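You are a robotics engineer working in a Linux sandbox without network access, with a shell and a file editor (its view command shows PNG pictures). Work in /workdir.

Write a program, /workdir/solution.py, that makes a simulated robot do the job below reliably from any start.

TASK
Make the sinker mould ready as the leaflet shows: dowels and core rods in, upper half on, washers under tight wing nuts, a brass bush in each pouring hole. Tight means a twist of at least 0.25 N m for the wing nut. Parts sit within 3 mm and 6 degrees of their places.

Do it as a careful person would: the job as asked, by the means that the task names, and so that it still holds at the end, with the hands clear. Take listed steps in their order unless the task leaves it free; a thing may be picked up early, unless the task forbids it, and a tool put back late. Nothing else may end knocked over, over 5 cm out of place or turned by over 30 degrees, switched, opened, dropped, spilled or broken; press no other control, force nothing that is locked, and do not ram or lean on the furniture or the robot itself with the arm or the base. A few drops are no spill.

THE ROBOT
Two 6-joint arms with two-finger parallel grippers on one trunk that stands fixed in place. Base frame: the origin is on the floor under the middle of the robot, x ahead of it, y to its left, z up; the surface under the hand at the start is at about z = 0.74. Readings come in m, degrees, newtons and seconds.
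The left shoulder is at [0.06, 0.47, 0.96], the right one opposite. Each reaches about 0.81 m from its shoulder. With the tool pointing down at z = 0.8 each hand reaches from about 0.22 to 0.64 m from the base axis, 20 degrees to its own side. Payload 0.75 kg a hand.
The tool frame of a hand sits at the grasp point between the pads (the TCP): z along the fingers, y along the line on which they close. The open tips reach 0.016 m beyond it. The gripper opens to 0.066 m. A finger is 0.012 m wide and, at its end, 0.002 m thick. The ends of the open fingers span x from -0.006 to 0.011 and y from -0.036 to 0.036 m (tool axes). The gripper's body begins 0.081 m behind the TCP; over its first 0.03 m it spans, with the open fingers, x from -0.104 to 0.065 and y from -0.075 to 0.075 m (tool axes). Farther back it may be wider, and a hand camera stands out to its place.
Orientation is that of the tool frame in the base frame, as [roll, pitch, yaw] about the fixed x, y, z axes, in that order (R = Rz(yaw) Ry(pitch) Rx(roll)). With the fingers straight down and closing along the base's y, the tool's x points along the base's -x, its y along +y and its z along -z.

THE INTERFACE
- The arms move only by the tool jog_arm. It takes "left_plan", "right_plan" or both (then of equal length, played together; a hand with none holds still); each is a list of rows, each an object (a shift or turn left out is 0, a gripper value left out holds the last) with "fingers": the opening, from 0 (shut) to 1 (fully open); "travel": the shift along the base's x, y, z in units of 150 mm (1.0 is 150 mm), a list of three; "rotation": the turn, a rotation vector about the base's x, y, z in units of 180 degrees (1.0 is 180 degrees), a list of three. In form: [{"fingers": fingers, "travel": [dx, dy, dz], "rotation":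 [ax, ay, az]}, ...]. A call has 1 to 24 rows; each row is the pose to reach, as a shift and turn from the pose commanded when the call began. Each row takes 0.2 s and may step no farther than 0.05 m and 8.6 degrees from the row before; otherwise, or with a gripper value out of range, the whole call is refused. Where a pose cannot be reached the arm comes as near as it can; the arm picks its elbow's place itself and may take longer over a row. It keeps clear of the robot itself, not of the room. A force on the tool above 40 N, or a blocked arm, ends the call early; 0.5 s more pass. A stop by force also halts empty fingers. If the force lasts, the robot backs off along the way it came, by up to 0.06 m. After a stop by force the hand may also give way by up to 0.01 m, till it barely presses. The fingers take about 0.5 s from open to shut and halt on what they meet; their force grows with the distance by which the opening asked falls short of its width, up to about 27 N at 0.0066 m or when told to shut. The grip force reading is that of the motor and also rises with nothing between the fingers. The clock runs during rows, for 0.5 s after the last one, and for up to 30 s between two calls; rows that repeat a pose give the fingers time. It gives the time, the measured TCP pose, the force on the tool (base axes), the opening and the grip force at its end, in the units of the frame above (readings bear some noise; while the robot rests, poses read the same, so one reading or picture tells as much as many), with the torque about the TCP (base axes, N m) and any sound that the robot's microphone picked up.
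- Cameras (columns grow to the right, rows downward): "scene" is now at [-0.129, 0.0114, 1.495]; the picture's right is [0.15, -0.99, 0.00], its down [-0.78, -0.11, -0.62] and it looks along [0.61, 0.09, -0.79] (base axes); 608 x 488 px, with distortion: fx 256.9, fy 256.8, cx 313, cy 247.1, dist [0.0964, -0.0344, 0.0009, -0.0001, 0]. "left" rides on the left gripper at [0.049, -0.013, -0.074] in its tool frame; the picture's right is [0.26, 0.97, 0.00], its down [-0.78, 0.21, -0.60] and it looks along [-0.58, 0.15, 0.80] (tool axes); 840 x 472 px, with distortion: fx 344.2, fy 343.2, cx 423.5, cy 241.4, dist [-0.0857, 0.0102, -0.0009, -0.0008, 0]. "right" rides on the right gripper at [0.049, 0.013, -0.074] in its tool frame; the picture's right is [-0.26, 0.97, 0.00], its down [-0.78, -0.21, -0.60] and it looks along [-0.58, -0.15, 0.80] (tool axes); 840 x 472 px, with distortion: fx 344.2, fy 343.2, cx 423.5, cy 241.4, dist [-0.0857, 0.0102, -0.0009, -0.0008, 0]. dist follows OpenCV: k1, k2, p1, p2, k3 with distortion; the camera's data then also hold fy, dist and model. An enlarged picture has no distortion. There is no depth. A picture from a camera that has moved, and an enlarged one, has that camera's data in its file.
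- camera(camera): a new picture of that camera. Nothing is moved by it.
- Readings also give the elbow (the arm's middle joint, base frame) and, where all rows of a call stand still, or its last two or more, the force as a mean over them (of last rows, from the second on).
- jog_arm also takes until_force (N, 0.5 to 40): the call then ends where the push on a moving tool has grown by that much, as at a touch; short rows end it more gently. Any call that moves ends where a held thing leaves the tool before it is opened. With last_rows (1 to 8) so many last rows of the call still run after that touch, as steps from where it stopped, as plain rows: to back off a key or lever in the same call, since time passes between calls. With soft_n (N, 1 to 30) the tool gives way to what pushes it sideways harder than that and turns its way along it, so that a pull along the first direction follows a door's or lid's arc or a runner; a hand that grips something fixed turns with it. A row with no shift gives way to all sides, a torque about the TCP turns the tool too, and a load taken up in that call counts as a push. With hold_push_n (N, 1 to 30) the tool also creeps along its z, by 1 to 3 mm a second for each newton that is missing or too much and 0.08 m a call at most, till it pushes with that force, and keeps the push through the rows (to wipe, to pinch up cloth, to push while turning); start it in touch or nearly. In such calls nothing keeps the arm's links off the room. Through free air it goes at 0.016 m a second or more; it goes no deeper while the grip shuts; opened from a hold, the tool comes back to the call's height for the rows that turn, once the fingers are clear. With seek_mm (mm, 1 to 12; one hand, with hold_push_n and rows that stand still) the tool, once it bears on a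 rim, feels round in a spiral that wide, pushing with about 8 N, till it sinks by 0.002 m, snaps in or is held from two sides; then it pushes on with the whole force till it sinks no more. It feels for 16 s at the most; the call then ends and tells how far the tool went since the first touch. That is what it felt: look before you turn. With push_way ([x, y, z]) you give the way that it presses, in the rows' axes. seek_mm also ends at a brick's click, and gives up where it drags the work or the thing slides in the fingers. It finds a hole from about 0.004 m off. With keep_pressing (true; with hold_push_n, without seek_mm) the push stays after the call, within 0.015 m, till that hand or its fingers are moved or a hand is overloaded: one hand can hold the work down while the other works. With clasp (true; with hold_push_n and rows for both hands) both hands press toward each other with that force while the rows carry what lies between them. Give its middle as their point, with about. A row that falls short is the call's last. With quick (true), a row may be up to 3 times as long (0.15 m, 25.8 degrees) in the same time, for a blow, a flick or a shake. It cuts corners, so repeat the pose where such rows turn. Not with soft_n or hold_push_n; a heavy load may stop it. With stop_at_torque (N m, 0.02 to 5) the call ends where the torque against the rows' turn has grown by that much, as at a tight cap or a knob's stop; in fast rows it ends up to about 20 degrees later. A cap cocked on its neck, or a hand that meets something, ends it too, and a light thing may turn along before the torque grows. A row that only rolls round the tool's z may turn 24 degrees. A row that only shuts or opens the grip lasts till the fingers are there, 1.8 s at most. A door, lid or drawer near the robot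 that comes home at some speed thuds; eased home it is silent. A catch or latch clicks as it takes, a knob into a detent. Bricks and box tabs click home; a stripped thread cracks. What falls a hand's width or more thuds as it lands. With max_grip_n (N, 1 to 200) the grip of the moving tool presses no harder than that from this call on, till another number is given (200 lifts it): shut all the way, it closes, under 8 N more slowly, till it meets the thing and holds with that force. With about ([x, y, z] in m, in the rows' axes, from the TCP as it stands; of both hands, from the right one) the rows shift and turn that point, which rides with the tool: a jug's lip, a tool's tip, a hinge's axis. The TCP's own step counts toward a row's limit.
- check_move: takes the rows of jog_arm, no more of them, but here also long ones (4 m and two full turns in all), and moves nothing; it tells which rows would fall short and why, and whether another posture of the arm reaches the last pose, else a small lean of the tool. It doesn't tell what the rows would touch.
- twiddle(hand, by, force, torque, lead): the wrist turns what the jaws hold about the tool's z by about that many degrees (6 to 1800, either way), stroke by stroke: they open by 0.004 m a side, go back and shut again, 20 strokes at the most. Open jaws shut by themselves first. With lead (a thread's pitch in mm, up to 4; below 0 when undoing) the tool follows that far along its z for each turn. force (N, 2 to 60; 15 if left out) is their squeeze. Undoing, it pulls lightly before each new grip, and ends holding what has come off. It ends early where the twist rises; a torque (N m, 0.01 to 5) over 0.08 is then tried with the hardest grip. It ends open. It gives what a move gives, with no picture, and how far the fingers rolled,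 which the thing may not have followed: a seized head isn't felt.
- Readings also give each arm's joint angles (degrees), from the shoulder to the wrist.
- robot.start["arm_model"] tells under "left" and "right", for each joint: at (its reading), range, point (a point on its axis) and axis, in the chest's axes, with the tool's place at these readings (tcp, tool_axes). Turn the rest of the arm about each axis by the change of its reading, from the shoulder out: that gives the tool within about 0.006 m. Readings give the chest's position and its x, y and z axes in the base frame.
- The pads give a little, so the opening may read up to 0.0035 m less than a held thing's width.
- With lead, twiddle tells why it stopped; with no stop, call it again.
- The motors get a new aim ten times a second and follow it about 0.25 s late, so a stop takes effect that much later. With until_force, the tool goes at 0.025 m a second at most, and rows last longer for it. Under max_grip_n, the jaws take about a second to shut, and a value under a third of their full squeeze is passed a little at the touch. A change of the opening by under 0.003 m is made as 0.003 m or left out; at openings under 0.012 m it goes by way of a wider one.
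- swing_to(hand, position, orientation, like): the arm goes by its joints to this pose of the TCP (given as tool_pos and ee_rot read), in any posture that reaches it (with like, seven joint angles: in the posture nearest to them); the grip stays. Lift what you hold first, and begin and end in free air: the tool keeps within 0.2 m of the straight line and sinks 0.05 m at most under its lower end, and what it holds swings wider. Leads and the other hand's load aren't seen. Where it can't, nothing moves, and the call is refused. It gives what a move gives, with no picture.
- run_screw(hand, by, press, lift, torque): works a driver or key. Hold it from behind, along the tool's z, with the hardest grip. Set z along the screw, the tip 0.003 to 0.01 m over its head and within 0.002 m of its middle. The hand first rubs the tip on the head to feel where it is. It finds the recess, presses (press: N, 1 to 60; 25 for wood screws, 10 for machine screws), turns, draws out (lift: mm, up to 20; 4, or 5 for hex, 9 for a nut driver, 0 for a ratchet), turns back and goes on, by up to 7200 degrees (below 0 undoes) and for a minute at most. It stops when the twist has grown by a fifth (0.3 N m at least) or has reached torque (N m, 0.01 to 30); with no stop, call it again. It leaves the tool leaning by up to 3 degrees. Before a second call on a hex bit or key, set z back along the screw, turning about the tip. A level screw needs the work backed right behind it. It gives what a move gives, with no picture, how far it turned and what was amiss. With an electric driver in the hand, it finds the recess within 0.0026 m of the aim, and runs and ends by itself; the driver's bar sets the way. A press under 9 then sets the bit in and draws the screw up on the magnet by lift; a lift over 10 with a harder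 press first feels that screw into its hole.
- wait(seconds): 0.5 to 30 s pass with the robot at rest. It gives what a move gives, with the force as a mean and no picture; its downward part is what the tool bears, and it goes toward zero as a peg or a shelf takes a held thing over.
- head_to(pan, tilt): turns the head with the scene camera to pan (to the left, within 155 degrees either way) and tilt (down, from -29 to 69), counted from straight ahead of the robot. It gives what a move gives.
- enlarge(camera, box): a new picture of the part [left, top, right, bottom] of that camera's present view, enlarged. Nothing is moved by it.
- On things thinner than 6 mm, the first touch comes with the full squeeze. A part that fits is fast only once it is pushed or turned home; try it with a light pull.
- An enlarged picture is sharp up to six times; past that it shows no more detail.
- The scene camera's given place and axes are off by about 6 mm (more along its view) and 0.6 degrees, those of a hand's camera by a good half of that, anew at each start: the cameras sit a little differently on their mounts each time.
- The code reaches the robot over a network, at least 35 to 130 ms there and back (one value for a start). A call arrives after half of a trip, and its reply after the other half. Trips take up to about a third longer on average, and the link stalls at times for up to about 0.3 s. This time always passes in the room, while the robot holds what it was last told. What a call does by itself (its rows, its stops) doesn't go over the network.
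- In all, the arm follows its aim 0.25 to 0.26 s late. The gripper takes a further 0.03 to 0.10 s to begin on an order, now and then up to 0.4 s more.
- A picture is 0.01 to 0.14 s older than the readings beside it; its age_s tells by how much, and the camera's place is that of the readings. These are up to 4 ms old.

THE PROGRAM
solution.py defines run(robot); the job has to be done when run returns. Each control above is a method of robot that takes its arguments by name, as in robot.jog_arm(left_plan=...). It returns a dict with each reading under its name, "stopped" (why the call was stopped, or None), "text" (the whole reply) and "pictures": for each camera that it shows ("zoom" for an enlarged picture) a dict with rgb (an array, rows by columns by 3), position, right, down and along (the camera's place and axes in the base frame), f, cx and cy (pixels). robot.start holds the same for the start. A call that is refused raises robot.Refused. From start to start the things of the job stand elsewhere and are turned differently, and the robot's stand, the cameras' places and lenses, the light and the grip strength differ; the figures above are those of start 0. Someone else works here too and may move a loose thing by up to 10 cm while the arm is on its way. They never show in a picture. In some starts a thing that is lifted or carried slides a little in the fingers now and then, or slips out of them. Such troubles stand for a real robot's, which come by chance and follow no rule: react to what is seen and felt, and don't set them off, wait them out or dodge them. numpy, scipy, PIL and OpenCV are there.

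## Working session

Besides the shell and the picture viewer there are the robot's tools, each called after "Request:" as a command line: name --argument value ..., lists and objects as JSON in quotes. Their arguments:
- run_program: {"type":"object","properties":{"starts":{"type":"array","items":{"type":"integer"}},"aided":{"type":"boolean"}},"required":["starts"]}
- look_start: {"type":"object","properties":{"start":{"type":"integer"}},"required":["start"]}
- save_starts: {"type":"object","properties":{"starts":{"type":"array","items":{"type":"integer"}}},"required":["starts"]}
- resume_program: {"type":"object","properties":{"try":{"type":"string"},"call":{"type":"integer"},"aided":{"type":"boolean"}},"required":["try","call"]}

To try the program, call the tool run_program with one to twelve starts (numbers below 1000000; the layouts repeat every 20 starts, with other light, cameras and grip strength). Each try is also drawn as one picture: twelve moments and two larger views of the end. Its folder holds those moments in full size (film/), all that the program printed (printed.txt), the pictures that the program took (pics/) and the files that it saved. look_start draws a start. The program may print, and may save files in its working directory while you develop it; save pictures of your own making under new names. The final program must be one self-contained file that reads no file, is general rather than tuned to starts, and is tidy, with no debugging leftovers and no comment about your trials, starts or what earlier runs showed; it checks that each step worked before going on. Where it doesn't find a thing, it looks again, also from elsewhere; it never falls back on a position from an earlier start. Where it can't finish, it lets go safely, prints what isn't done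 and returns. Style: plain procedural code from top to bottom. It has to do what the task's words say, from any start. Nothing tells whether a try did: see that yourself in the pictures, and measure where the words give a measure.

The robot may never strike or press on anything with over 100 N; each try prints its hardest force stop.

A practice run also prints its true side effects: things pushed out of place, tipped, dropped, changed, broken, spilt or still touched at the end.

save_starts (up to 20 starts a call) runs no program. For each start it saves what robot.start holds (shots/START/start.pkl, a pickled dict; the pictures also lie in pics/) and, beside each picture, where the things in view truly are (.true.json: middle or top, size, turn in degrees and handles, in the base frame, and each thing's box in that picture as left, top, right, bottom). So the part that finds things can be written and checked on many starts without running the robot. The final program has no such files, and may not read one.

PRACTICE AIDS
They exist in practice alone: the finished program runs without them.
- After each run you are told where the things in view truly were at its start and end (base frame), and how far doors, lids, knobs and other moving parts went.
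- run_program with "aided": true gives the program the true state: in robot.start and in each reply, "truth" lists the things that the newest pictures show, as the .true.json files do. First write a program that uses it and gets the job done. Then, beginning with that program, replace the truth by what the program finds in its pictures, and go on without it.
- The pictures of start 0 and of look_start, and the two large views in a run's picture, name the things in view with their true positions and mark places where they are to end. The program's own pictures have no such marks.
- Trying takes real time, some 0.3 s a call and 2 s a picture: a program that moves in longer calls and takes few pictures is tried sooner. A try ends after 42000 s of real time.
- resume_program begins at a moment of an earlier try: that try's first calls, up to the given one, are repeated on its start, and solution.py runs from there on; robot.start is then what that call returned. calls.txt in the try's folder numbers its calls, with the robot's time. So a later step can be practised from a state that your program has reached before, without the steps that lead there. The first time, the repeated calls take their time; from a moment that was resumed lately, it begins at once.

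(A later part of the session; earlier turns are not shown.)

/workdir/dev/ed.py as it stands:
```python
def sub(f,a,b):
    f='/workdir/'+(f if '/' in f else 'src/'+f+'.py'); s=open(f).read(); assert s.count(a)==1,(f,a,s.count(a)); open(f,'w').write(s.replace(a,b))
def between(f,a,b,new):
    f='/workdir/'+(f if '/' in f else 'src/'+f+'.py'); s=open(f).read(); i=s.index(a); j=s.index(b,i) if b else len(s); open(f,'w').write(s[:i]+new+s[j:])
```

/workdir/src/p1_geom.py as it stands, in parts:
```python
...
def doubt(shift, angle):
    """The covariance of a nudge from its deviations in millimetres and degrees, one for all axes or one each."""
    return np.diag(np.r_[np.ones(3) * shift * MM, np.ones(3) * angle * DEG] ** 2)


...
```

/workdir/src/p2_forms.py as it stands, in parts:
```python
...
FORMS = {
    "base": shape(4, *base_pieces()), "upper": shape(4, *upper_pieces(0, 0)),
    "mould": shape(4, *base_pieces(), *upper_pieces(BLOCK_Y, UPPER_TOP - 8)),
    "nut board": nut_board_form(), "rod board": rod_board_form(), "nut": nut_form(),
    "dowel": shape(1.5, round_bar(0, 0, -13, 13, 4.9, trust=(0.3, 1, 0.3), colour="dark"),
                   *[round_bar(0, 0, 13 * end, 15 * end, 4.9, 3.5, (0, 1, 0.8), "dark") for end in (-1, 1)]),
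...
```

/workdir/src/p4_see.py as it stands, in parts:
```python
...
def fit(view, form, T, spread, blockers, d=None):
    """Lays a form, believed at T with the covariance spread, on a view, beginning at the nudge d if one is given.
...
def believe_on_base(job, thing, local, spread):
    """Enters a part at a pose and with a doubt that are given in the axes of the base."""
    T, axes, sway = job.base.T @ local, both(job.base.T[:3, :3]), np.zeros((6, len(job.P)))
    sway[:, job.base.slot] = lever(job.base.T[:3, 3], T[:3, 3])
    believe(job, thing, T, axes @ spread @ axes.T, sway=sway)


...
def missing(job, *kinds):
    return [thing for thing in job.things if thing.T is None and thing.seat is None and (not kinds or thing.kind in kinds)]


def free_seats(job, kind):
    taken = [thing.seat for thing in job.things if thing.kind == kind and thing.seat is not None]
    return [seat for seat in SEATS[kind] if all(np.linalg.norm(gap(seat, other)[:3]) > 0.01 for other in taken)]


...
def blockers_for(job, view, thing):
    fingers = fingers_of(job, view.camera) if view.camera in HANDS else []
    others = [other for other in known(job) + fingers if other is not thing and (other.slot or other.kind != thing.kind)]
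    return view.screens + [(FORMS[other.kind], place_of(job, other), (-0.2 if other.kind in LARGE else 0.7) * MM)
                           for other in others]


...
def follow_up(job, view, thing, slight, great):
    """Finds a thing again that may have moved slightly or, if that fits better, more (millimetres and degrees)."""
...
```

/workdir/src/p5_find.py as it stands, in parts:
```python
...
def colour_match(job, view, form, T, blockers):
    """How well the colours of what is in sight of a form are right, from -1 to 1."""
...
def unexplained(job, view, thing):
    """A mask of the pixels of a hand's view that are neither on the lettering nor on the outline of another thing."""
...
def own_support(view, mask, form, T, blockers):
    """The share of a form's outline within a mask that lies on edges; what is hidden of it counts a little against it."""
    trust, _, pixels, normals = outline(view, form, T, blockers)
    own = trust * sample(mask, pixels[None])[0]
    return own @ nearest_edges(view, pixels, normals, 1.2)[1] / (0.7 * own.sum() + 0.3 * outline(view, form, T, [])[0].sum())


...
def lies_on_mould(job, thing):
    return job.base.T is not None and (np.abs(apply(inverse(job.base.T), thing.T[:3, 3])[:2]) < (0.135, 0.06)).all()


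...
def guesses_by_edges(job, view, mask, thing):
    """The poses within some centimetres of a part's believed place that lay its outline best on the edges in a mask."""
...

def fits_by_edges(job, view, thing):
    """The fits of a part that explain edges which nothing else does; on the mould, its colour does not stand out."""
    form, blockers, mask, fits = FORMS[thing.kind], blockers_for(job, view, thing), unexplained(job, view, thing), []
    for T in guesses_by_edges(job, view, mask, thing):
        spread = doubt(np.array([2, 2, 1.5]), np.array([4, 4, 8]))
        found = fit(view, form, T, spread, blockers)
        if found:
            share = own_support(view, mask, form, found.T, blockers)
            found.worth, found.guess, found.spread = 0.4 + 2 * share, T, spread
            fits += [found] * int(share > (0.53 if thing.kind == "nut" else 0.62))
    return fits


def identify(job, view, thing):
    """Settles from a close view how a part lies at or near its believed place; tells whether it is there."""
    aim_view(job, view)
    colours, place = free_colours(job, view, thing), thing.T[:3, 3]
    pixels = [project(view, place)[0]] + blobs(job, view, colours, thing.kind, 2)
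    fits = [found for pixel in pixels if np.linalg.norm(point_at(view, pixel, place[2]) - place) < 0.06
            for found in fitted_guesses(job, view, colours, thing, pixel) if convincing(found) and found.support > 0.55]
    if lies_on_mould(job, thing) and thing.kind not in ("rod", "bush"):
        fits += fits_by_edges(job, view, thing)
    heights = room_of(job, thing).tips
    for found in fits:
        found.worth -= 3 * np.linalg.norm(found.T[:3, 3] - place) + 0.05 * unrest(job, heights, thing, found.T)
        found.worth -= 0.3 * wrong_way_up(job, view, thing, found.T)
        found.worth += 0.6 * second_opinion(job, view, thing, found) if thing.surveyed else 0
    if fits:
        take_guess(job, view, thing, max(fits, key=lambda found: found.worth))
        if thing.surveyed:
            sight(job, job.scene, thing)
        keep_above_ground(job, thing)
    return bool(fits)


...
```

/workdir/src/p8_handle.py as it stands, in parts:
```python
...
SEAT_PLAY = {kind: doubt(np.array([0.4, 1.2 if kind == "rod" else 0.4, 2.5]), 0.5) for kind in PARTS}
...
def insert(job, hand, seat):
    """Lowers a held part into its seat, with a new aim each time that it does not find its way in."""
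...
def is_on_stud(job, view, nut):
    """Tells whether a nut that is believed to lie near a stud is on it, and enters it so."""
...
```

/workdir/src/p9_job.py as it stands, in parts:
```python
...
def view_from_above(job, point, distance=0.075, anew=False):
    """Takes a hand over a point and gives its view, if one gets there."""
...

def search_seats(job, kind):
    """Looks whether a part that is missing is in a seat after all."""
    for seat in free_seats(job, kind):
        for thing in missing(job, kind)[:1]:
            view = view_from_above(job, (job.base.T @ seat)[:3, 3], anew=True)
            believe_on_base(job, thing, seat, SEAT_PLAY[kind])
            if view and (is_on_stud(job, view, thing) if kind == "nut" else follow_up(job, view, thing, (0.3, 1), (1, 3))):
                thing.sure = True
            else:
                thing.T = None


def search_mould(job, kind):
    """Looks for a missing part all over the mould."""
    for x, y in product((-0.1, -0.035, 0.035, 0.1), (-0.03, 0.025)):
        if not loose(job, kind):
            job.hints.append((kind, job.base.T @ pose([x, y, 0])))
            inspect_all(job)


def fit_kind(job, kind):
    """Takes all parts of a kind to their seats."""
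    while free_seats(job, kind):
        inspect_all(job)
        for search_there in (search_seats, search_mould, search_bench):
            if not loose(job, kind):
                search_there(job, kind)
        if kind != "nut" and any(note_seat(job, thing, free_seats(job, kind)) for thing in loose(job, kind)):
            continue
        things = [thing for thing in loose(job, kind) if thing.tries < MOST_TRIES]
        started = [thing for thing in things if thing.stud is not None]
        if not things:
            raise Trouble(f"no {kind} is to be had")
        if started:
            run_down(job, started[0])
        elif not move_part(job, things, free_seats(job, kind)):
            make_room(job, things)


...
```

```bash
cd /workdir && cat /tmp/mocks.txt; pgrep -fa mock.py; cat dev/mock.py | head -30; cat dev/ed.py
```

```text
from replay import *
import solution as S
class Mock:
    """kinematic stand-in: catches plain bugs, counts rows"""
    def __init__(s,job): s.job=job; s.cmd={h:PARKED[h] for h in HANDS}; s.open={h:.066 for h in HANDS}; s.t=0; s.way={h:np.zeros(6) for h in HANDS}; s.q={h:joints_for(h,PARKED[h])[0] for h in HANDS}; s.width=0
    Refused=KeyError
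    def head_to(s,**k): pass
    def reply(s):
        r=dict(stopped=None,text='')
        for h in HANDS:
            T=chain(h,s.q[h])[0]; r.update({h+'_tool_pos':T[:3,3],h+'_ee_rot':Rotation.from_matrix(T[:3,:3]).as_euler('xyz',degrees=True),h+'_opening':s.open[h],h+'_wrist_force':np.zeros(3),h+'_moment':np.array([0,0,.7])})
        return r
    def goto(s,h,T):
        a,reach=joints_for(h,T); assert reach<.604,reach
        q=a-yielding(h,s.q[h],s.job.arms[h].load); s.q[h]=np.clip(s.q[h],q-FRICTION_LAG,q+FRICTION_LAG); s.cmd[h]=T
    def swing_to(s,hand,position,orientation,like): s.goto(hand,pose(position,Rotation.from_euler('xyz',orientation,degrees=True).as_matrix())); return s.reply()
    def jog_arm(s,left_plan=None,right_plan=None,**k):
        h='left' if left_plan else 'right'; T0=s.cmd[h]; s.t+=.7
        for r in left_plan or right_plan:
            s.goto(h,nudge(T0,np.r_[np.array(r.get('travel',[0,0,0]))*.15,np.array(r.get('rotation',[0,0,0]))*np.pi])); s.t+=.2
            if 'fingers' in r: s.open[h]=r['fingers']*.066 or s.width
        return s.reply()
S.has_caught=lambda *a: True
S.calibrate=lambda job:None; S.look=lambda *a,**k:True; S.glance=S.look; S.discover=S.chart_clutter=lambda *a:None; S.survey=lambda job:[park(job,h) for h in HANDS]; S.follow_up=lambda *a:True; S.identify=lambda *a:True; S.sight=lambda *a:None
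gp=S.grip_pose
def grip_pose(job,m): job.robot.width=m.grip.width; return gp(job,m)
S.grip_pose=grip_pose
dr=S.drag; S.yielding=lambda h,q,l,p=None: yielding(h,q,l)
def drag(job,s):
    job.robot.width=.052; dr(job,s); job.base.T=pose([*s.states[-1][:2],TABLE])@spin(2,s.states[-1][2]); out.append('D')
def sub(f,a,b):
    f='/workdir/'+(f if '/' in f else 'src/'+f+'.py'); s=open(f).read(); assert s.count(a)==1,(f,a,s.count(a)); open(f,'w').write(s.replace(a,b))
def between(f,a,b,new):
    f='/workdir/'+(f if '/' in f else 'src/'+f+'.py'); s=open(f).read(); i=s.index(a); j=s.index(b,i) if b else len(s); open(f,'w').write(s[:i]+new+s[j:])
```

```bash
cd /workdir && python3 - <<'EOF'
import sys; sys.path.insert(0,'dev')
from ed import *
between('p5_find','def fits_by_edges','def identify','''def fits_by_edges(job, view, thing):
    """The fits of a part that explain edges which nothing else does.

    On the mould a part's colour does not stand out, and elsewhere bright steel may mirror the ground.
    """
    form, blockers, mask, fits = FORMS[thing.kind], blockers_for(job, view, thing), unexplained(job, view, thing), []
    for T in guesses_by_edges(job, view, mask, thing):
        spread = doubt(np.array([2, 2, 1.5]), np.array([4, 4, 8]))
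        found = fit(view, form, T, spread, blockers)
        if found and (lies_on_mould(job, thing) or colour_match(job, view, form, found.T, blockers) > 0.25):
            share = own_support(view, mask, form, found.T, blockers)
            found.worth, found.guess, found.spread = 0.4 + 2 * share, T, spread
            fits += [found] * int(share > (0.53 if thing.kind == "nut" else 0.62))
    return fits


''')
sub('p5_find','''    if lies_on_mould(job, thing) and thing.kind not in ("rod", "bush"):''','''    if thing.kind not in ("rod", "bush") and (lies_on_mould(job, thing) or not fits):''')
between('p9_job','def search_seats','def search_mould','''def search_seats(job, kind):
    """Looks whether a part that has gone missing since it was handled is in a seat after all.

    An empty dowel hole can look much like a dowel, so one has to show from two sides.
    """
    def shows_in(seat, thing):
        view = view_from_above(job, (job.base.T @ seat)[:3, 3], anew=True)
        believe_on_base(job, thing, seat, SEAT_PLAY[kind])
        return view and (is_on_stud(job, view, thing) if kind == "nut" else follow_up(job, view, thing, (0.3, 1), (1, 3)))

    for seat in free_seats(job, kind):
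        for thing in [thing for thing in missing(job, kind) if thing.tries][:1]:
            thing.sure = all(shows_in(seat, thing) for _ in range(2 if kind == "dowel" else 1))
            thing.T = thing.T if thing.sure else None


''')
EOF
cat src/p7_move.py; grep -n "def pose_over" -A32 src/p6_plan.py
```

```text
# ---------------------------------------------------------------- moving

PARKED = {hand: pose([0.25, SHOULDER[hand][1], 1.05]) @ DOWN for hand in HANDS}
# A load is carried with the arm well bent: in a stretched arm the joints' friction reads as a great force.
LADEN_REACH = 0.555


def take_reply(job, hand, reply):
    arm = job.arms[hand]
    note_readings(job, reply)
    if reply["stopped"] or "out of reach" in reply["text"]:
        arm.aim, arm.astray = arm.q, True
        raise Trouble(f"the {hand} arm stopped: {reply['stopped'] or 'out of reach'}")


def send(job, hand, aims, opening=None, **options):
    """Commands the joint angles in aims one after the other, slowly under a load."""
    arm = job.arms[hand]
    start, poses, longest = chain(hand, arm.aim)[0], [], (0.011, 0.04) if arm.load else (0.04, 0.146)
    for a, b in zip([arm.aim] + aims, aims):
        count = int(abs(b - a)[2] / (1.5 * DEG)) + 1 if arm.load else 1
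        while True:
            path = [chain(hand, a + (b - a) * i / count)[0] for i in range(count + 1)]
            steps = np.array([gap(*pair) for pair in zip(path[1:], path)])
            excess = (np.linalg.norm(steps.reshape(-1, 2, 3), axis=2) / longest).max()
            if excess <= 1:
                break
            count = int(count * excess) + 1
        poses += path[1:]
    grip = {}
    if opening is not None:
        arm.asked = min(opening, FULL_OPENING)
        grip["fingers"] = arm.asked / FULL_OPENING
    while poses:
        steps = [gap(T, start) for T in poses[:20]]
        rows = [dict(travel=list(d[:3] / 0.15), rotation=list(d[3:] / np.pi), **grip) for d in steps]
        take_reply(job, hand, job.robot.jog_arm(**{hand + "_plan": rows}, **options))
        start, poses = poses[len(steps) - 1], poses[20:]
    arm.aim = aims[-1]


def swing(job, hand, aim):
    """Commands joint angles directly, after which the commanded pose is known for sure."""
    arm, T = job.arms[hand], chain(hand, aim)[0]
    angles = Rotation.from_matrix(T[:3, :3]).as_euler("xyz", degrees=True)
    like = np.insert(aim / DEG * ([1] * 6 if hand == "right" else [-1, 1, 1, -1, 1, -1]), 2, 0)
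    for _ in range(3):
        reply = job.robot.swing_to(hand=hand, position=list(T[:3, 3]), orientation=list(angles), like=list(like))
        if arm.held or "left the tool" not in (reply["stopped"] or ""):
            break
    take_reply(job, hand, reply)
    arm.aim, arm.astray = aim, False


def aim_for(arm, hand, q, last):
    """The command under which the joints come from the readings last to rest at q, for all their sag and friction."""
    arm.way = np.where(np.abs(q - last) > 0.02 * DEG, np.sign(q - last), arm.way)
    return q + yielding(hand, q, arm.load) + arm.way * FRICTION_LAG


def follow(job, hand, path, rest=0, **options):
    """Goes through a list of joint readings; a joint that turns back has its slack taken up first."""
    arm = job.arms[hand]
    before = arm.way
    aims = [aim_for(arm, hand, path[0], arm.q)]
    if (arm.way != before)[1:3].any():
        aims.insert(0, arm.q + yielding(hand, arm.q, arm.load) + 0.7 * arm.way * FRICTION_LAG)
    aims += [aim_for(arm, hand, q, last) for q, last in zip(path[1:], path)]
    send(job, hand, aims + aims[-1:] * rest, **options)


def creep(job, hand, T, point=TIP):
    """Makes a short move that brings a point of the tool exactly to its place.

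    The shoulder sticks too much for that, so it stays as it is where a slight lean of the tool makes up for it;
    the lean is slighter with the upper half, which jams on its dowels unless it is level.
    """
    arm, q = job.arms[hand], solve(job, hand, T)
    tool, points, axes = chain(hand, q)
    effect = np.vstack([np.cross(axes, apply(tool, point) - points).T / 0.01, axes.T])
    change = np.insert(np.linalg.lstsq(np.delete(effect, 1, 1), -effect[:, 1], rcond=None)[0], 1, 1) * (arm.q[1] - q[1])
    if np.linalg.norm(axes.T @ change) < (1 if arm.load else 3) * DEG and abs(change[1]) < (0.6 if arm.load else 2) * DEG:
        q += change
        arm.way[1] = 0
    swing(job, hand, aim_for(arm, hand, q, arm.q))


def line_to(job, hand, T, pace):
    """The joint readings along the straight way to T, about pace apart and kept within the joints' range."""
    start = tool_of(job, hand)
    d = gap(T, start)
    count = int(max(np.linalg.norm(d[:3]) / pace, np.linalg.norm(d[3:]) / (6 * DEG))) + 1
    path = readings_for(job, hand, [nudge(start, d * (i + 1) / count) for i in range(count)])[0]
    return list(np.clip(np.unwrap([job.arms[hand].q, *path], axis=0)[1:], JOINT_LOW, JOINT_HIGH))


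def glide(job, hand, T, pace=10 * MM, rest=1):
    solve(job, hand, T)
    follow(job, hand, line_to(job, hand, T, pace), rest)


def set_jaws(job, hand, opening):
    send(job, hand, [job.arms[hand].aim], opening)


def lifted(job, hand, T, height, most=LONGEST_REACH - 2 * MM):
    """T raised along the fingers' faces, and drawn toward the shoulder as far as it would reach beyond most."""
    T = pose(height * (EZ if is_rolled(T) else unit(EZ - T[2, 1] * T[:3, 1]))) @ T
    excess = readings_for(job, hand, T)[1] - most
    return pose(max(excess, 0) * unit(SHOULDER[hand] - apply(T, -WRIST_TO_TCP * EZ))) @ T


def lift(job, hand, height, pace=10 * MM):
    """Draws a hand up from where it is, as well as its joints allow."""
    follow(job, hand, line_to(job, hand, lifted(job, hand, tool_of(job, hand), height), pace), rest=1)


def route_to(job, hand, q):
    """Joint readings that lead to q, over whatever stands in the way."""
    arm, heights = job.arms[hand], room_of(job).body
    points = np.vstack(hand_points(FULL_OPENING) + hand_points(0)[:1])
    if arm.held:
        points = np.vstack([points, apply(arm.held.T, FORMS[arm.held.kind].point[::5])])
    ends, routes = [tool_of(job, hand), tool_of(job, hand, q)], []
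    most = LADEN_REACH if arm.load else LONGEST_REACH - 2 * MM
    for floor in TABLE + np.array([0, 0.07, 0.1, 0.13, 0.17, 0.22, 0.3]):
        rises = [max(0, floor - apply(T, points)[:, 2].min()) for T in ends]
        corners = [readings_for(job, hand, lifted(job, hand, T, rise, most))[0] for T, rise in zip(ends, rises)]
        corners = [arm.q] + [np.clip(corner, JOINT_LOW, JOINT_HIGH) for corner in corners] + [q]
        poses = np.array([tool_of(job, hand, a + (b - a) * share) for a, b, count in zip(corners, corners[1:], (4, 30, 4))
                          for share in np.linspace(0, 1, count)])
        space, wanted = headroom(heights, poses, points), 0.022
        for T, there in zip(ends, space[[0, -1]]):
            away = np.linalg.norm((poses - T)[:, :2] @ np.array([[0.05, 0], [0, 0.05], [0, 0], [1, 1]]), axis=1).max(-1)
            wanted = np.minimum(wanted, there - 3 * MM + 0.5 * away)
        routes.append((min(0, (space - wanted).min(), plinth_room(poses).min() + 5 * MM), corners[1:]))
        if routes[-1][0] == 0:
            break
    return max(routes, key=lambda way: way[0])[1]


def regain(job, hand):
    """After a stop, lifts the hand and gives it a known command again."""
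    arm = job.arms[hand]
    if arm.astray:
        arm.way = np.zeros(6)
        lift(job, hand, np.clip(TABLE + (0.12 if arm.load else 0.2) - tool_of(job, hand)[2, 3], 0.001, 0.09))
        swing(job, hand, aim_for(arm, hand, arm.q, arm.q))


def go(job, hand, q, opening=None):
    regain(job, hand)
    arm, path = job.arms[hand], []
    for corner in route_to(job, hand, q):
        if np.abs(corner - (path[-1] if path else arm.q)).max() > 0.3 * DEG:
            path.append(corner)
    arm.parked = False
    follow(job, hand, path or [q], rest=1, opening=opening)


def park(job, hand):
    if not job.arms[hand].parked:
        go(job, hand, joints_for(hand, PARKED[hand])[0])
        job.arms[hand].parked = True


def travel(job, hand, T, opening=None):
    """Takes a hand to a pose in free air, with the other one out of the way."""
    q = solve(job, hand, T)
    park(job, HANDS[1 - HANDS.index(hand)])
    go(job, hand, q, opening)
144:def pose_over(job, point, distance, opening, anew=False):
145-    """The hand and pose, pointing at a point from a distance, that are easiest to get to or that see it anew."""
146-    poses = np.array([pose(point) @ spin(2, yaw * DEG) @ spin(1, lean * DEG) @ DOWN @ pose(-distance * EZ)
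147-                      for yaw in range(0, 360, 15) for lean in range(-30, 41, 10)])
148-    ways = np.array([np.abs(readings_for(job, hand, poses)[0] - job.arms[hand].q).max(1) for hand in HANDS])
149-    cost = np.array([strain(job, hand, poses) for hand in HANDS]) + 3 * crowding(room_of(job), poses, opening)
150-    cost += 2 * np.abs(ways - job.dice.uniform(1.2, 2.6)) if anew else 0.5 * ways
151-    side, best = np.unravel_index(cost.argmin(), cost.shape)
152-    return HANDS[side] if cost.min() < np.inf else None, poses[best]
153-
154-
155-def make_grip(T, width, bite, seats=False, roll=24, load=0, risk=0):
156-    """A pinch of the origin of T, with the tips bite millimetres past it and the jaws up to roll degrees off level."""
157-    return Record(T=T @ DOWN @ pose(bite * MM * EZ - TIP), width=width * MM, seats=seats, roll=roll * DEG, load=load, risk=risk)
158-
159-
160-def grips_across(height, heading, width, bite, leans=range(-180, 180, 5), seats=True, **more):
161-    """Grips at a height on a part's axis that lean from it by some degrees."""
162-    return [make_grip(pose(height * MM * EZ) @ spin(2, heading * DEG) @ spin(1, lean * DEG), width, bite, seats, **more)
163-            for lean in leans]
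164-
165-
166-def grips_along(height, width, bite, headings=(0,), **more):
167-    """Grips of a part by its ends."""
168-    return [make_grip(pose(height * MM * EZ) @ spin(2, heading * DEG) @ spin(0, side * DEG), width, bite, **more)
169-            for heading in headings for side in (-90, 90)]
170-
171-
172-HUB_GRIP = make_grip(pose(np.array([-1.6, 0, -5.3]) * MM), 15.3, 1.5, seats=True)
173-GRIPS = {"dowel": (grips_across(9, 0, 9.7, 1.5) + grips_along(0, 30, 2.5)
174-                   + grips_across(-1, 0, 9.7, 1.5, seats=False)[::3] + grips_across(-9, 0, 9.7, 1.5, seats=False)[::3]),
175-         "rod": grips_across(-27, 0, 12.8, 2.5) + grips_across(-4, 0, 3.8, 2, seats=False)[::2],
176-         "bush": grips_across(4, 0, 21.6, 2.5) + grips_along(0, 22.2, 3),
```

```bash
cd /workdir && python3 - <<'EOF'
import sys; sys.path.insert(0,'dev')
from ed import *
sub('p9_job','''    """Looks whether a part that has gone missing since it was handled is in a seat after all.

    An empty dowel hole can look much like a dowel, so one has to show from two sides.
    """''','''    """Looks whether a missing part is in a seat after all; an empty hole can pass for a dowel from one side."""''')
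sub('p9_job','''[thing for thing in missing(job, kind) if thing.tries][:1]:''','''missing(job, kind)[:1]:''')
sub('p9_job','''        for search_there in (search_seats, search_mould, search_bench):
''','''        handled = any(thing.tries for thing in missing(job, kind))
        for search_there in (search_seats, search_mould, search_bench)[::1 if handled else -1]:
''')
EOF
sleep 420; cat /tmp/mocks.txt; pgrep -fa mock.py
```

```text
(no output)
```

```bash
cd /workdir && sed -n 1,143p src/p6_plan.py
```

```text
# ---------------------------------------------------------------- room and grips

CELL, MAP_CORNER, MAP_SIZE = 2 * MM, np.array([0.1, -0.8]), np.array([400, 826])
MAP_POINTS = np.stack(np.meshgrid(*[np.arange(n) * CELL for n in MAP_SIZE], indexing="ij"), -1) + MAP_CORNER
FULL_OPENING = 66 * MM
PLAYS = np.array([10, 7, 4.5]) * MM
LEEWAY = 3 * MM
TIP = np.array([3.1, 0, 16.7]) * MM
WORKING_REACH = 0.592
# The upper front edge of the robot's own plinth, as x and z.
PLINTH_CORNER = np.array([0.168, 0.822])
SET_DOWN_COST = 5
UPPER_MASS = 0.5


def cells_of(points):
    x, y = (np.clip(((points[..., i] - MAP_CORNER[i]) / CELL + 0.5).astype(int), 0, MAP_SIZE[i] - 1) for i in (0, 1))
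    return x * MAP_SIZE[1] + y


def disc(radius):
    return cv2.getStructuringElement(cv2.MORPH_ELLIPSE, (2 * radius + 1, 2 * radius + 1))


def front_edge(job, view):
    """How far ahead the bench begins."""
    aim_view(job, view)
    rows = MAP_POINTS[55:200, 160:640:8]
    green = sample(colours_of(job, view), project(view, np.dstack([rows, 0 * rows[..., 0] + TABLE]))[0].round()) == BENCH
    return rows[np.argmax(green.mean(1) > 0.4), 0, 0]


def chart_clutter(job, view):
    """Maps the height of whatever large stands on the bench and is no part of the job, taken to be as deep as high."""
    colours = colours_of(job, view)
    foreign = ((colours == WOOD) | (colours > DIM)).astype(np.uint8)
    for thing in known(job):
        blank(view, foreign, FORMS[thing.kind], place_of(job, thing), 0)
    foreign = cv2.morphologyEx(cv2.morphologyEx(foreign, cv2.MORPH_CLOSE, disc(1)), cv2.MORPH_OPEN, disc(12))
    points = MAP_POINTS[::2, ::2]
    covered, heights = points[..., 0] > job.front + 0.01, np.full(points.shape[:2], TABLE, np.float32)
    for level in np.arange(0, 0.7, 0.014):
        covered &= sample(foreign, project(view, np.dstack([points, 0 * heights + TABLE + level]))[0].round()) > 0
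        heights += covered * 0.55 * 0.014
    heights = cv2.morphologyEx(heights, cv2.MORPH_CLOSE, np.ones((1, 21)))
    job.clutter = cv2.resize(heights, tuple(MAP_SIZE[::-1]), interpolation=cv2.INTER_NEAREST)
    job.clutter[MAP_POINTS[..., 0] < job.front] = TABLE - 2 * MM


def relief(job, things):
    """The height of the clutter and of the given things over each cell."""
    heights = job.clutter.copy()
    for thing in things:
        for solid in FORMS[thing.kind].solids:
            corners = apply(thing.T, solid["corners"])[:, :2] - MAP_CORNER
            window = tuple(slice(max(0, int(a / CELL)), int(b / CELL) + 2) for a, b in zip(corners.min(0), corners.max(0)))
            normals = solid["normals"] @ thing.T[:3, :3].T
            room = solid["offsets"] + normals @ thing.T[:3, 3] - MAP_POINTS[window] @ normals[:, :2].T
            room += 0.6 * MM * np.linalg.norm(normals[:, :2], axis=1)
            up = normals[:, 2] > -1e-6
            top = (room[..., up] / np.maximum(normals[up, 2], 1e-6)).min(-1)
            bottom = (room[..., ~up] / normals[~up, 2]).max(-1)
            heights[window] = np.maximum(heights[window], np.where(top > bottom, top, 0))
    return heights


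def room_of(job, *besides):
    """The relief of all that is not held, as it is and widened for finger tips, fingers and the gripper's body."""
    heights = relief(job, [thing for thing in known(job) if not thing.hand and thing not in besides])
    return Record(plain=heights, **{name: cv2.dilate(heights, disc(radius)).ravel()
                                    for name, radius in (("tips", 1), ("fingers", 2), ("body", 5))})


def hand_points(opening):
    """Points on the finger tips, on the rest of the fingers and on the gripper's body, in the tool's axes."""
    def slices(levels, count):
        return np.array([(x, side * (opening / MM / 2 + y), z) for z in levels for side in (-1, 1)
                         for x in np.linspace(-1.75 - 0.38 * (16.7 - z), 8.1 + 0.26 * (16.7 - z), count)
                         for y in (0.1 * (16.7 - z), 1.7 + 0.41 * (16.7 - z))]) * MM

    body = [(x, y, z) for x, z in ((-17, -72), (19, -72), (-25, -100), (30, -100)) for y in range(-78, 79, 26)]
    body += [(x, y, z) for x, z in ((55, -71), (66, -82), (36, -85), (-104, -95), (-114, -120), (-84, -105), (-40, -87))
             for y in (-21, 0, 21)]
    body += [(x, y, -190) for x in (-40, 40) for y in (-40, 40)]
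    return slices((16.7, 12, 7, 1), 3), slices((-6, -15, -25, -36, -48), 4), np.array(body) * MM


def headroom(heights, T, points):
    """How far the lowest of some points, carried by each of the poses T, stays over a relief."""
    moved = points.astype(np.float32) @ T[:, :3, :3].astype(np.float32).transpose(0, 2, 1) + T[:, None, :3, 3].astype(np.float32)
    return (moved[..., 2] - heights[cells_of(moved)]).min(1)


def tip_room(heights, T, width, play):
    """How far the finger tips stay over a relief while they shut on a part from play beyond its width."""
    return headroom(heights, T, np.vstack([hand_points(width + play)[0], hand_points(width)[0]]))


def crowding(room, T, width):
    """What it costs to grip something of this width at the poses T; infinite where the hand has no room."""
    _, fingers, body = hand_points(width + PLAYS[0])
    space = headroom(room.body, T, body) / MM
    cost = np.where(space < 3, np.inf, np.maximum(12 - space, 0) / 4.5)
    free = np.flatnonzero(cost < np.inf)
    T = T[free]
    edge = np.vstack([hand_points(width + play)[0][:12] for play in (0, PLAYS[-1])])
    space = headroom(room.fingers, T, fingers) / MM
    cost[free] += np.where((space < -2) | (headroom(room.plain.ravel(), T, edge) < -LEEWAY), np.inf, np.maximum(3 - space, 0))
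    for heights, play, weight in ((room.tips, PLAYS[-1], 4), (room.tips, PLAYS[0], 1.5), (room.body, PLAYS[0], 0.4)):
        cost[free] += weight * np.clip((MM - tip_room(heights, T, width, play)) / (6 * MM), 0, 1)
    return cost


def is_rolled(T):
    return np.abs(T[..., 2, 1]) > 0.6


def drawn_back(T, share=1):
    """Where a rolled hand gets to that draws its lower finger out from under a part, along the ground."""
    T = T.copy()
    T[..., :2, 3] -= share * 23 * MM * unit(T[..., :2, 2])
    return T


def plinth_room(T):
    """How much room the gripper has at the poses T before the robot takes it to meet its own plinth."""
    body = T[:, :3] @ np.array([(-0.006, 0, -0.073, 1), (-0.032, 0, -0.104, 1)]).T
    return np.linalg.norm(np.maximum(body[:, ::2] - PLINTH_CORNER[:, None], 0), axis=1).min(1) - 0.095


def strain(job, hand, T, load=0):
    """What the arm's posture costs with the tool at the poses T; infinite where it is out of reach."""
    q, reach = readings_for(job, hand, T)
    spare = np.minimum(q - JOINT_LOW, JOINT_HIGH - q)
    stretch = reach + 0.024 * load
    cost = (np.maximum(stretch - 0.54, 0) / 0.035) ** 2 + (np.maximum(stretch - 0.574, 0) / 0.01) ** 2
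    cost += (np.arccos(np.clip(-T[:, 2, 2], -1, 1)) / (32 * DEG)) ** 2 + (T[:, 2, 1] / 0.2) ** 2
    cost += (np.maximum(35 * DEG - spare[:, 4], 0) / (20 * DEG)) ** 2 + 0.1 * np.abs(q[:, 5])
    return np.where((plinth_room(T) > 0) & (reach < WORKING_REACH) & (spare > 6 * DEG).all(1), cost, np.inf)
```

```bash
cd /workdir && sed -n 172,460p src/p6_plan.py
```

```text
HUB_GRIP = make_grip(pose(np.array([-1.6, 0, -5.3]) * MM), 15.3, 1.5, seats=True)
GRIPS = {"dowel": (grips_across(9, 0, 9.7, 1.5) + grips_along(0, 30, 2.5)
                   + grips_across(-1, 0, 9.7, 1.5, seats=False)[::3] + grips_across(-9, 0, 9.7, 1.5, seats=False)[::3]),
         "rod": grips_across(-27, 0, 12.8, 2.5) + grips_across(-4, 0, 3.8, 2, seats=False)[::2],
         "bush": grips_across(4, 0, 21.6, 2.5) + grips_along(0, 22.2, 3),
         "washer": grips_across(0, 0, 21.8, 0.7, range(-35, 36, 5)),
         "upper": [grip for heading in (0, 180)
                   for grip in grips_across(2.5, heading, 52, 1.5, range(-30, 31, 5), load=UPPER_MASS)],
         "nut": ([HUB_GRIP] + grips_across(-5.3, 0, 15.3, 1.5, range(-35, 36, 5), seats=False)
                 + grips_across(-5.3, 0, 15.3, 0.5, range(160, 201, 10), seats=False, roll=35)
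                 + grips_along(-5.3, 9.4, -0.5, np.linspace(-30, 30, 9), roll=65)
                 + grips_along(-5.3, 9.4, -3.2, range(-30, 31, 15), roll=65, risk=5))}
# The turns about its axis that leave a part as it was.
ALIKE = {kind: spin(2, np.arange(0, 360, step) * DEG)
         for kind, step in dict(dowel=10, bush=10, washer=10, rod=90, nut=180, upper=360).items()}
# A rod that lies rolled a little may be pinched askew, and either end of a dowel may become its top.
ASKEW = dict(ALIKE, rod=(ALIKE["rod"][:, None] @ spin(2, np.array([0, -10, 10, -20, 20]) * DEG)).reshape(-1, 4, 4),
             dowel=np.vstack([ALIKE["dowel"], ALIKE["dowel"] @ spin(0, np.pi)]))


def grip_costs(job, room, places, turns, grips):
    """For each place of a part, each hand and each grip: the cost at the best of some turns, and that turn."""
    parts = np.reshape(places, (-1, 1, 4, 4)) @ turns
    costs = np.full((len(places), 2, len(grips), len(turns)), np.inf)
    for g, grip in enumerate(grips):
        upward = parts[:, :, 2, :3] @ grip.T[:3, :3]
        place, turned = np.nonzero((upward[..., 2] < -np.cos(max(grip.roll, 58 * DEG)))
                                   & (np.abs(upward[..., 1]) < np.sin(grip.roll)))
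        T = parts[place, turned] @ grip.T
        cost = np.array([strain(job, hand, T, grip.load) for hand in HANDS])
        some = np.flatnonzero(cost.min(0) < np.inf)
        if len(some):
            crowded, rolled = crowding(room, T[some], grip.width), is_rolled(T[some])
            for share in (0.5, 1) if rolled.any() else ():
                crowded[rolled] = np.maximum(crowded[rolled], crowding(room, drawn_back(T[some[rolled]], share), grip.width))
            cost[:, some] += crowded
        costs[place, :, g, turned] = cost.T + grip.risk
    return costs.min(-1), costs.argmin(-1)


def parking_places(job, room, kind, barred, tilts):
    """Poses with one of some tilts in which a part can be set down on flat free ground, clear of the barred cells."""
    form, places, dice = FORMS[kind], [], job.dice
    high = cv2.dilate(room.plain + barred, disc(5)).ravel()
    low = cv2.erode(room.plain, disc(2)).ravel()
    levels = TABLE + MM * np.array([0, PLATE_TOP, BOARD_TOP] + [UPPER_TOP] * (kind == "washer"))
    spots = MAP_POINTS[::5, ::5].reshape(-1, 2)
    far = np.array([np.linalg.norm(spots - SHOULDER[hand][:2], axis=1) for hand in HANDS])
    spots = spots[np.argsort(far.max(0) + dice.uniform(0, 0.25, len(spots)) + (far.min(0) > 0.6) + (spots[:, 0] < job.front + 0.04))]
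    for tilt in tilts:
        yaws = [0] if kind in ROUND and tilt[2, 2] == 1 else np.arange(0, 360, 30)
        for yaw in yaws:
            T = spin(2, yaw * DEG) @ tilt
            steps = [np.linspace(a, b, int((b - a) / (6 * MM)) + 2) for a, b in zip(form.corners.min(0), form.corners.max(0))]
            foot = np.unique(apply(T, np.stack(np.meshgrid(*steps), -1).reshape(-1, 3))[:, :2].round(4), axis=0)
            cells = cells_of(spots[:1500, None] + foot)
            floor = low[cells].min(1)
            flat = np.flatnonzero((high[cells].max(1) < floor + MM) & (np.abs(floor[:, None] - levels).min(1) < MM))
            flat = np.r_[flat[:12], dice.permutation(flat[12:])[:12]] if len(yaws) > 1 else flat[:400:3]
            places += [pose([*spots[i], floor[i] - apply(T, form.corners)[:, 2].min()]) @ T for i in flat]
    return places


def tipping_places(job):
    """Poses on the mould from which a nut falls upright, and those it falls into.

    A nut on its side can only be held by its end faces, and the hand has to roll far to raise it: that takes a high place.
    It is set down toward the hand's side, so that it stays up there if it topples forward instead.
    """
    upright = [job.base.T @ pose(np.array([x, BLOCK_Y, UPPER_TOP + 10]) * MM) @ spin(2, yaw * DEG) @ pose(6 * MM * EY)
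               for x in (-51, -17, 17, 51) for yaw in range(0, 360, 15)]
    edge = pose(np.array([0, -7.75, -10]) * MM)
    ways = (edge @ spin(0, 30 * DEG) @ inverse(edge), np.eye(4))
    return ([T @ way @ spin(2, turned * DEG) for T in upright for turned in range(-30, 31, 15)] for way in ways)


def toppling_places(places):
    """Poses on its wing tips from which a nut falls on its side, and those of some places that it falls into."""
    tips, lying = pose(9.5 * MM * EZ), [T for T in places if T[2, 2] < 0.5][::3]
    return [raised(T @ tips @ spin(0, 67 * DEG) @ inverse(tips), -6 * MM) for T in lying], lying


def plan_route(job, kind, seats, barred=0, tilts=None):
    """The places on the way of a part, what is left to do from each, and what each grip costs from then on.

    Without seats, the way ends at any parking place.
    """
    def costs_at(places):
        return grip_costs(job, room, places, ALIKE[kind], GRIPS[kind])[0]

    room = room_of(job, *[thing for thing in loose(job, kind) if seats and lies_on_mould(job, thing) and kind != "nut"])
    tilts = tilts or [spin(0, rest * DEG) for rest in dict(rod=(90,), upper=(0,), washer=(0,)).get(kind, (0, 90))]
    places = seats + parking_places(job, room, kind, barred, tilts)
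    put = costs_at(places)
    put[:len(seats), :, [not grip.seats for grip in GRIPS[kind]]] = np.inf
    rests, take = places, put
    if kind == "nut":
        for tipped, fallen in [toppling_places(places)] + ([tipping_places(job)] if seats else []):
            put, take = np.vstack([put, costs_at(tipped)]), np.vstack([take, costs_at(fallen)])
            places, rests = places + tipped, rests + fallen
    left = np.where(np.arange(len(places)) < (len(seats) or len(places)), 0, np.inf)
    for _ in range(5):
        onward = (put + left[:, None, None]).min(0, initial=np.inf)
        left = np.minimum(left, (take + onward).min((1, 2)) + SET_DOWN_COST)
    return Record(places=places, rests=rests, seats=len(seats), left=left, onward=onward)


def best_move(job, thing, route):
    """The hand and grip with which a part is best picked up for a route; the more often it was tried, the more by chance.

    A nut that the fingers have missed twice has no grip until it has been pushed free.
    """
    costs, turns = grip_costs(job, room_of(job, thing), [thing.T], ASKEW[thing.kind], GRIPS[thing.kind])
    total = costs[0] + route.onward + max(thing.tries - 2, 0) * job.dice.uniform(0, 1, route.onward.shape)
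    total += np.inf if thing.kind == "nut" and thing.misses > 1 else 0
    at = np.unravel_index(total.argmin(), total.shape)
    return Record(thing=thing, cost=total[at], effort=costs[0][at], hand=HANDS[at[0]], grip=GRIPS[thing.kind][at[1]],
                  turn=ASKEW[thing.kind][turns[0][at]])


def best_push(job, thing):
    """Where a finger tip begins and ends that pushes a part to where it has the best grip, as low as there is room."""
    room, points = room_of(job, thing), apply(thing.T, FORMS[thing.kind].point)
    middle, low, high = points.mean(0), points[:, 2].min(), points[:, 2].max()
    beside = min(known(job, *FITTINGS), key=lambda other: np.linalg.norm(other.T[:3, 3] - middle))
    ways = np.repeat(spin(2, yaw_of(beside.T) + np.arange(16) * np.pi / 8)[:, :3, 0], 3, 0)
    shifts = ways * np.tile([0.02, 0.035, 0.05], 16)[:, None]
    starts = middle + ways * ((ways @ (points - middle).T).min(1, keepdims=True) - 8 * MM)
    ends = middle + shifts - 5 * MM * ways
    ground = cv2.dilate(room.plain, disc(3)).ravel()[cells_of(np.linspace(starts, ends, 20))].max(0)
    starts[:, 2] = ends[:, 2] = level = np.maximum(ground + 1.5 * MM, low + 2 * MM)
    passed = points + np.linspace(0.2, 1, 5)[:, None, None, None] * shifts[:, None]
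    blocked = (room.plain.ravel()[cells_of(passed)] > passed[..., 2] + 2 * MM).mean((0, 2))
    costs = grip_costs(job, room, [pose(shift) @ thing.T for shift in shifts], ASKEW[thing.kind], GRIPS[thing.kind])[0]
    costs = np.minimum(costs.min((1, 2)), 20) + 300 * blocked + 40 * np.linalg.norm(shifts, axis=1)
    costs += 5 * (level - low) / (high - low) + 5 * np.maximum(level + 4 * MM - high, 0) / MM
    costs += 100 * (passed[-1, ..., 0].min(-1) < job.front + 0.02) + job.dice.uniform(0, thing.tries, len(costs))
    for i in np.argsort(costs):
        if pose_over(job, starts[i], TIP[2], 0)[0]:
            return starts[i], ends[i]
    raise Trouble(f"no finger gets at the {thing.kind}")


def best_place(job, hand, route):
    """Where on its route a part is best put, as it now sits in the hand: the place's index and the part's turn."""
    thing, grip, side = job.arms[hand].held, job.arms[hand].grip, HANDS.index(hand)
    held = Record(**{**vars(grip), "T": inverse(thing.T)})
    room = room_of(job)
    for drop in (0, 3 * MM, 6 * MM):
        costs, turns = grip_costs(job, room, [raised(T, drop) for T in route.places], ALIKE[thing.kind], [held])
        total = costs[:, side, 0] + route.left
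        total[:route.seats] += -SET_DOWN_COST / 2 if grip.seats else np.inf
        if total.min(initial=np.inf) < np.inf:
            return total.argmin(), ALIKE[thing.kind][turns[total.argmin(), side, 0]]
    raise Trouble(f"no way to put the {thing.kind} down")


# ---------------------------------------------------------------- bringing the mould within reach

DRAG_X = 103 * MM
TRAIL = 0.27
EASY_REACH = 0.555
# A corner of the base may stand out so far over the bench's edge before a foot goes over it.
MOST_OVERHANG = 20 * MM


def state_of(T):
    """The base's x, y and yaw."""
    return np.r_[T[:2, 3], yaw_of(T)]


def base_poses(states):
    T = spin(2, states[..., 2])
    T[..., :2, 3], T[..., 2, 3] = states[..., :2], TABLE
    return T


def on_base(states, x, y):
    """Where a point of the base (metres) lies in some states."""
    c, s = np.cos(states[..., 2]), np.sin(states[..., 2])
    return np.stack([states[..., 0] + c * x - s * y, states[..., 1] + s * x + c * y], -1)


def shortfall(hand, states, seat, axis=None):
    """How far an upright hand falls short of a seat; if it may lean along one axis of the base only, counted along that."""
    to = on_base(states, *seat[:2, 3]) - SHOULDER[hand][:2]
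    if axis is None:
        return np.maximum(np.linalg.norm(to, axis=-1) - EASY_REACH, 0)
    to = np.abs(on_base(states * [0, 0, -1], to[..., 0], to[..., 1]))
    room = EASY_REACH ** 2 - to[..., 1 - axis] ** 2
    return np.maximum(to[..., axis] - np.sign(room) * np.sqrt(np.abs(room)), 0)


def awkwardness(job, states):
    """How hard the mould is to work on: above all, a hand has to stand upright over each stud.

    It is also kept back from the bench's edge, so that what falls off it stays on the bench.
    """
    cost = sum((np.minimum(*(shortfall(hand, states, seat) for hand in HANDS)) / 0.01) ** 2 for seat in SEATS["nut"])
    cost += (np.maximum(job.front - plate_outline(states)[..., 0].min(-1), 0) / 0.015) ** 2
    cost += sum((np.maximum(job.front + 0.095 - on_base(states, *seat[:2, 3])[..., 0], 0) / 0.045) ** 2 for seat in SEATS["nut"])
    for kind, axis, most in (("dowel", None, 4), ("rod", 1, 4), ("upper", 0, 12), ("bush", None, 4)):
        hand = HANDS[int(sum(thing.T[1, 3] for thing in loose(job, kind)) < 0)]
        cost += sum(np.minimum((shortfall(hand, states, seat, axis) / 0.1) ** 2, 1) * most for seat in SEATS[kind]) / 2
    return cost


def drag_grips(end):
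    """Tool poses in the base's axes with the fingers on the sides of its block, at one of its ends."""
    return np.array([pose([end * DRAG_X, BLOCK_Y * MM, (17 + abs(roll) / 6) * MM]) @ spin(0, roll * DEG)
                     @ spin(1, lean * DEG) @ spin(2, flip) @ DOWN @ pose(-TIP)
                     for roll in (0, -11, 11) for lean in range(-40, 41, 10) for flip in (0, np.pi)])


def plate_outline(states):
    x, y = np.linspace(-0.13, 0.13, 14), np.linspace(-0.055, 0.055, 7)
    return on_base(states[..., None, :], np.r_[x, x, 0 * y - 0.13, 0 * y + 0.13], np.r_[0 * x - 0.055, 0 * x + 0.055, y, y])


def free_distance(heights):
    return cv2.distanceTransform((heights < TABLE + MM).astype(np.uint8), cv2.DIST_L2, 3).ravel() * CELL


def pulled(state, end, shifts):
    """The states that the base passes through when one end is led along each of some shifts, in centimetre steps."""
    held, yaw, trace = on_base(state, end * DRAG_X, BLOCK_Y * MM), np.full(len(shifts), state[2]), []
    for step in range(1, 17):
        yaw = yaw + end * (np.cos(yaw) * shifts[:, 1] - np.sin(yaw) * shifts[:, 0]) / TRAIL
        trace.append(np.c_[on_base(np.c_[held + step * shifts, yaw], -end * DRAG_X, -BLOCK_Y * MM), yaw])
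    return np.array(trace)


def stroke_costs(job, state, end, grip, ways):
    """What each centimetre costs that an end is led along some ways: the fingers slip on a lengthwise or a rolled pull."""
    cost = 0.02 + 0.15 * (ways @ spin(2, state[2])[:2, 0]) ** 4 + 0.6 * (abs(grip[1, 2]) > 0.1)
    for there, same, way in job.vain:
        if same == end and np.linalg.norm((there - state) / [0.02, 0.02, 0.15]) < 1:
            cost += 3 * (ways @ way > 0.7)
    return cost


def plan_drags(job):
    """The strokes that bring the base, drawn like a trailer by one end or the other, to a better place."""
    fixed = free_distance(relief(job, known(job, *BOARDS)))
    movable, room = free_distance(relief(job, loose(job))), room_of(job)
    start = state_of(job.base.T)
    least = min(7 * MM, fixed[cells_of(plate_outline(start))].min())
    nearest = min(job.front - MOST_OVERHANG, plate_outline(start)[:, 0].min() - MM)
    ways = spin(2, np.arange(24) * np.pi / 12)[:, :2, 0]
    grips = {end: drag_grips(end) for end in (-1, 1)}
    beam, best = [(0, start, [])], (awkwardness(job, start), [])
    for depth in range(8):
        ahead = []
        for (spent, state, strokes), end, hand in product(beam, grips, HANDS):
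            tools = base_poses(state) @ grips[end]
            effort = strain(job, hand, tools) + 60 * np.abs(tools[:, 2, 1])
            effort += 0 if depth else crowding(room, tools, FULL_OPENING - PLAYS[-1])
            if effort.min() == np.inf:
                continue
            grip, trace = grips[end][effort.argmin()], pulled(state, end, 0.01 * ways)
            rim = plate_outline(trace)
            barred = (fixed[cells_of(rim)].min(-1) < least) | (rim[..., 0].min(-1) < nearest)
            barred |= strain(job, hand, base_poses(trace.reshape(-1, 3)) @ grip).reshape(barred.shape) == np.inf
            cost = stroke_costs(job, state, end, grip, ways) + 0.4 * (movable[cells_of(rim)].min(-1) < least)
            cost = np.cumsum(np.where(barred, np.inf, cost), 0) + spent + 0.8 + 0.15 * effort.min()
            ahead += [(cost[step, i], trace[step, i], strokes, hand, end, grip, trace[:step + 1, i])
                      for step, i in np.argwhere(cost < np.inf) if step]
        if not ahead:
            break
        states = np.array([way[1] for way in ahead])
        worth = np.array([way[0] for way in ahead]) + awkwardness(job, states)
        order = np.argsort(worth)
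        order = order[np.sort(np.unique(np.round(states[order] / [0.02, 0.02, 0.12]), axis=0, return_index=True)[1])]
        beam = [(spent, state, strokes + [Record(hand=hand, end=end, grip=grip, states=trace)])
                for spent, state, strokes, hand, end, grip, trace in (ahead[i] for i in order[:60])]
        best = min(best, (worth[order[0]], beam[0][2]), key=lambda way: way[0])
    return best[1]


def swept_cells(strokes):
    """A map of where the base passes."""
    cells = np.zeros(MAP_SIZE, np.uint8)
    for stroke in strokes:
        for rim in plate_outline(stroke.states):
            paint(cells, (rim - MAP_CORNER)[:, ::-1] / CELL, 1)
    return cells
```

```bash
cd /workdir && while pgrep -f mock.py >/dev/null; do sleep 5; done; sleep 2; cat /tmp/mocks.txt
```

```text
0 [386.  16.] 55 D dr0 dr3 rl1 rl1 rl1 rl1 rl1 ur1 wr1 wr6 wl0 nr29 nr0 nr30 nl1 bl0 bl0 bl1 bl4 bl10 bl4
3 [405.  68.] -94 D D dr3 dr12 dl5 rl0 rl0 rl0 rl0 rl6 rl1 ur4 wr1 wr8 wl2 nr30 nl1 nr36 nr7 nr1 bl0 bl0 bl0 bl5 bl10 bl5
1 [432.  33.] 66 bl1 D D D D D D dr0 dr5 rl1 rl1 rl1 rl12 rl1 rl13 rl2 ur5 wr1 wr8 wl2 nr30 nr1 nr40 nl1 bl0 bl0 bl4 bl9 bl4 bl9 bl4
no upper is to be had
no upper is to be had
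no upper is to be had
no upper is to be had
Not in place: 1 upper, 2 washer, 2 nut, 5 bush
22 [474.  97.] 49 D dr1 dr5 dl0 rl1 rl1 rl2 rl4 rl6 rl1 Su Su Su Su Su Su Su Su Su Su Su Su Su Su
24 [413. -11.] 82 rl0 D D D D dr0 dr13 dr4 rl1 rl1 rl2 rl3 rr1 rl11 rl3 ur2 wr1 wr6 nr30 nr0 nr36 nl1 bl0 bl0 bl1 bl4 bl4
25 [408.  49.] 88 D D dr0 dr3 rl1 rl1 rl1 rl1 rl4 ur5 wr1 wr7 wl1 nr29 nl1 nr30 nr1 bl0 bl0 bl0 bl0 bl8
26 [420.  28.] 45 D D dr0 dr5 rl1 rl1 rl1 rl1 rl2 ur7 wr1 wr7 wl1 nr1 nr30 nl1 bl0 bl0 bl0 bl8 bl10 bl4
27 [413.  24.] 44 rl0 D D D dr0 dr5 rl1 rl1 rl1 rl1 rl7 rl1 ur7 ur1 wr1 wr7 wl1 nr30 nr1 nr33 nl1 bl0 bl0 bl0 bl0 bl0
28 [351. -12.] -118 D dr0 dr2 rl0 rl0 rl1 rl1 rl3 ur0 wr1 wr4 nr29 nr0 nr33 nl1 bl0 bl0 bl1 bl1 bl2
9 [370.  35.] -137 D D D dr0 dr3 rl0 rl0 rl1 rl1 rl1 ur1 wr1 wr6 wl1 nr31 nr0 nr33 nl1 bl0 bl0 bl0 bl0 bl0
10 [358.  -9.] 88 D D D D D dr0 dr1 rl1 rl1 rl1 rl2 rl7 ur0 wr1 wr4 nr30 nr0 nr31 nl1 bl0 bl0 bl1 bl4 bl5
11 [367.  -1.] -96 rl0 D D dr0 dr2 rl0 rl0 rl0 rl2 Sr rl3 ur1 wr1 wr5 nr29 nr0 nr42 nl0 bl0 bl0 bl5 bl13 bl5 bl14 bl4
out of the right hand's reach
32 [378.   2.] 86 D D D D dr0 dr1 rl1 rl1 rl1 rl2 rl6 ur1 wr1 wr5 nr29 nl0 nr30 nr0 bl0 bl0 bl0 bl1 bl7
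33 [352.  -9.] -90 D D D D dr0 dr2 rl0 rl0 rl0 rl1 rl5 ur0 wr1 wr4 nr29 nl0 nr29 nr0 bl0 bl0 bl0 bl7 bl14 bl5
34 [395. -20.] 63 D D dr0 dr1 rl1 rl1 rl1 rl2 rl4 ur0 wr1 wr5 nr29 nr0 nr33 nl1 bl0 bl0 bl1 bl1 bl4
15 [360.  42.] 80 D dr0 dr2 rl1 rl1 rl1 rl1 rl3 ur1 wr1 wr6 wl0 nr30 nr0 nr31 nl1 bl0 bl0 bl0 bl0 bl10 bl5
36 [392.  31.] -96 D D D D D dr0 dr8 rl0 rl0 rl0 rl1 rl4 ur2 wr1 wr8 wl1 nr29 nl1 nr30 nr1 bl0 bl0 bl0 bl1 bl1
37 [319.  42.] 99 D D D dr0 dr1 rl1 rl1 rl1 rl1 rl7 ur1 wr1 wr5 nr31 nr0 nr45 nl1 bl0 bl0 bl0 bl0 bl10 br5
18 [356. -16.] -126 D D dr5 dr5 rl0 rl0 rl5 rl6 rl1 rl7 ur10 ur0 wr1 wr4 nr29 nr0 nr32 nl2 bl0 bl0 bl1 bl1 bl1
39 [325.  -5.] 78 D D D D dr0 dr1 rl1 rl1 rl1 rl1 rl2 ur0 wr1 wr4 nr30 nr0 nr31 nl1 bl0 bl0 bl1 bl6 bl10 bl4
```

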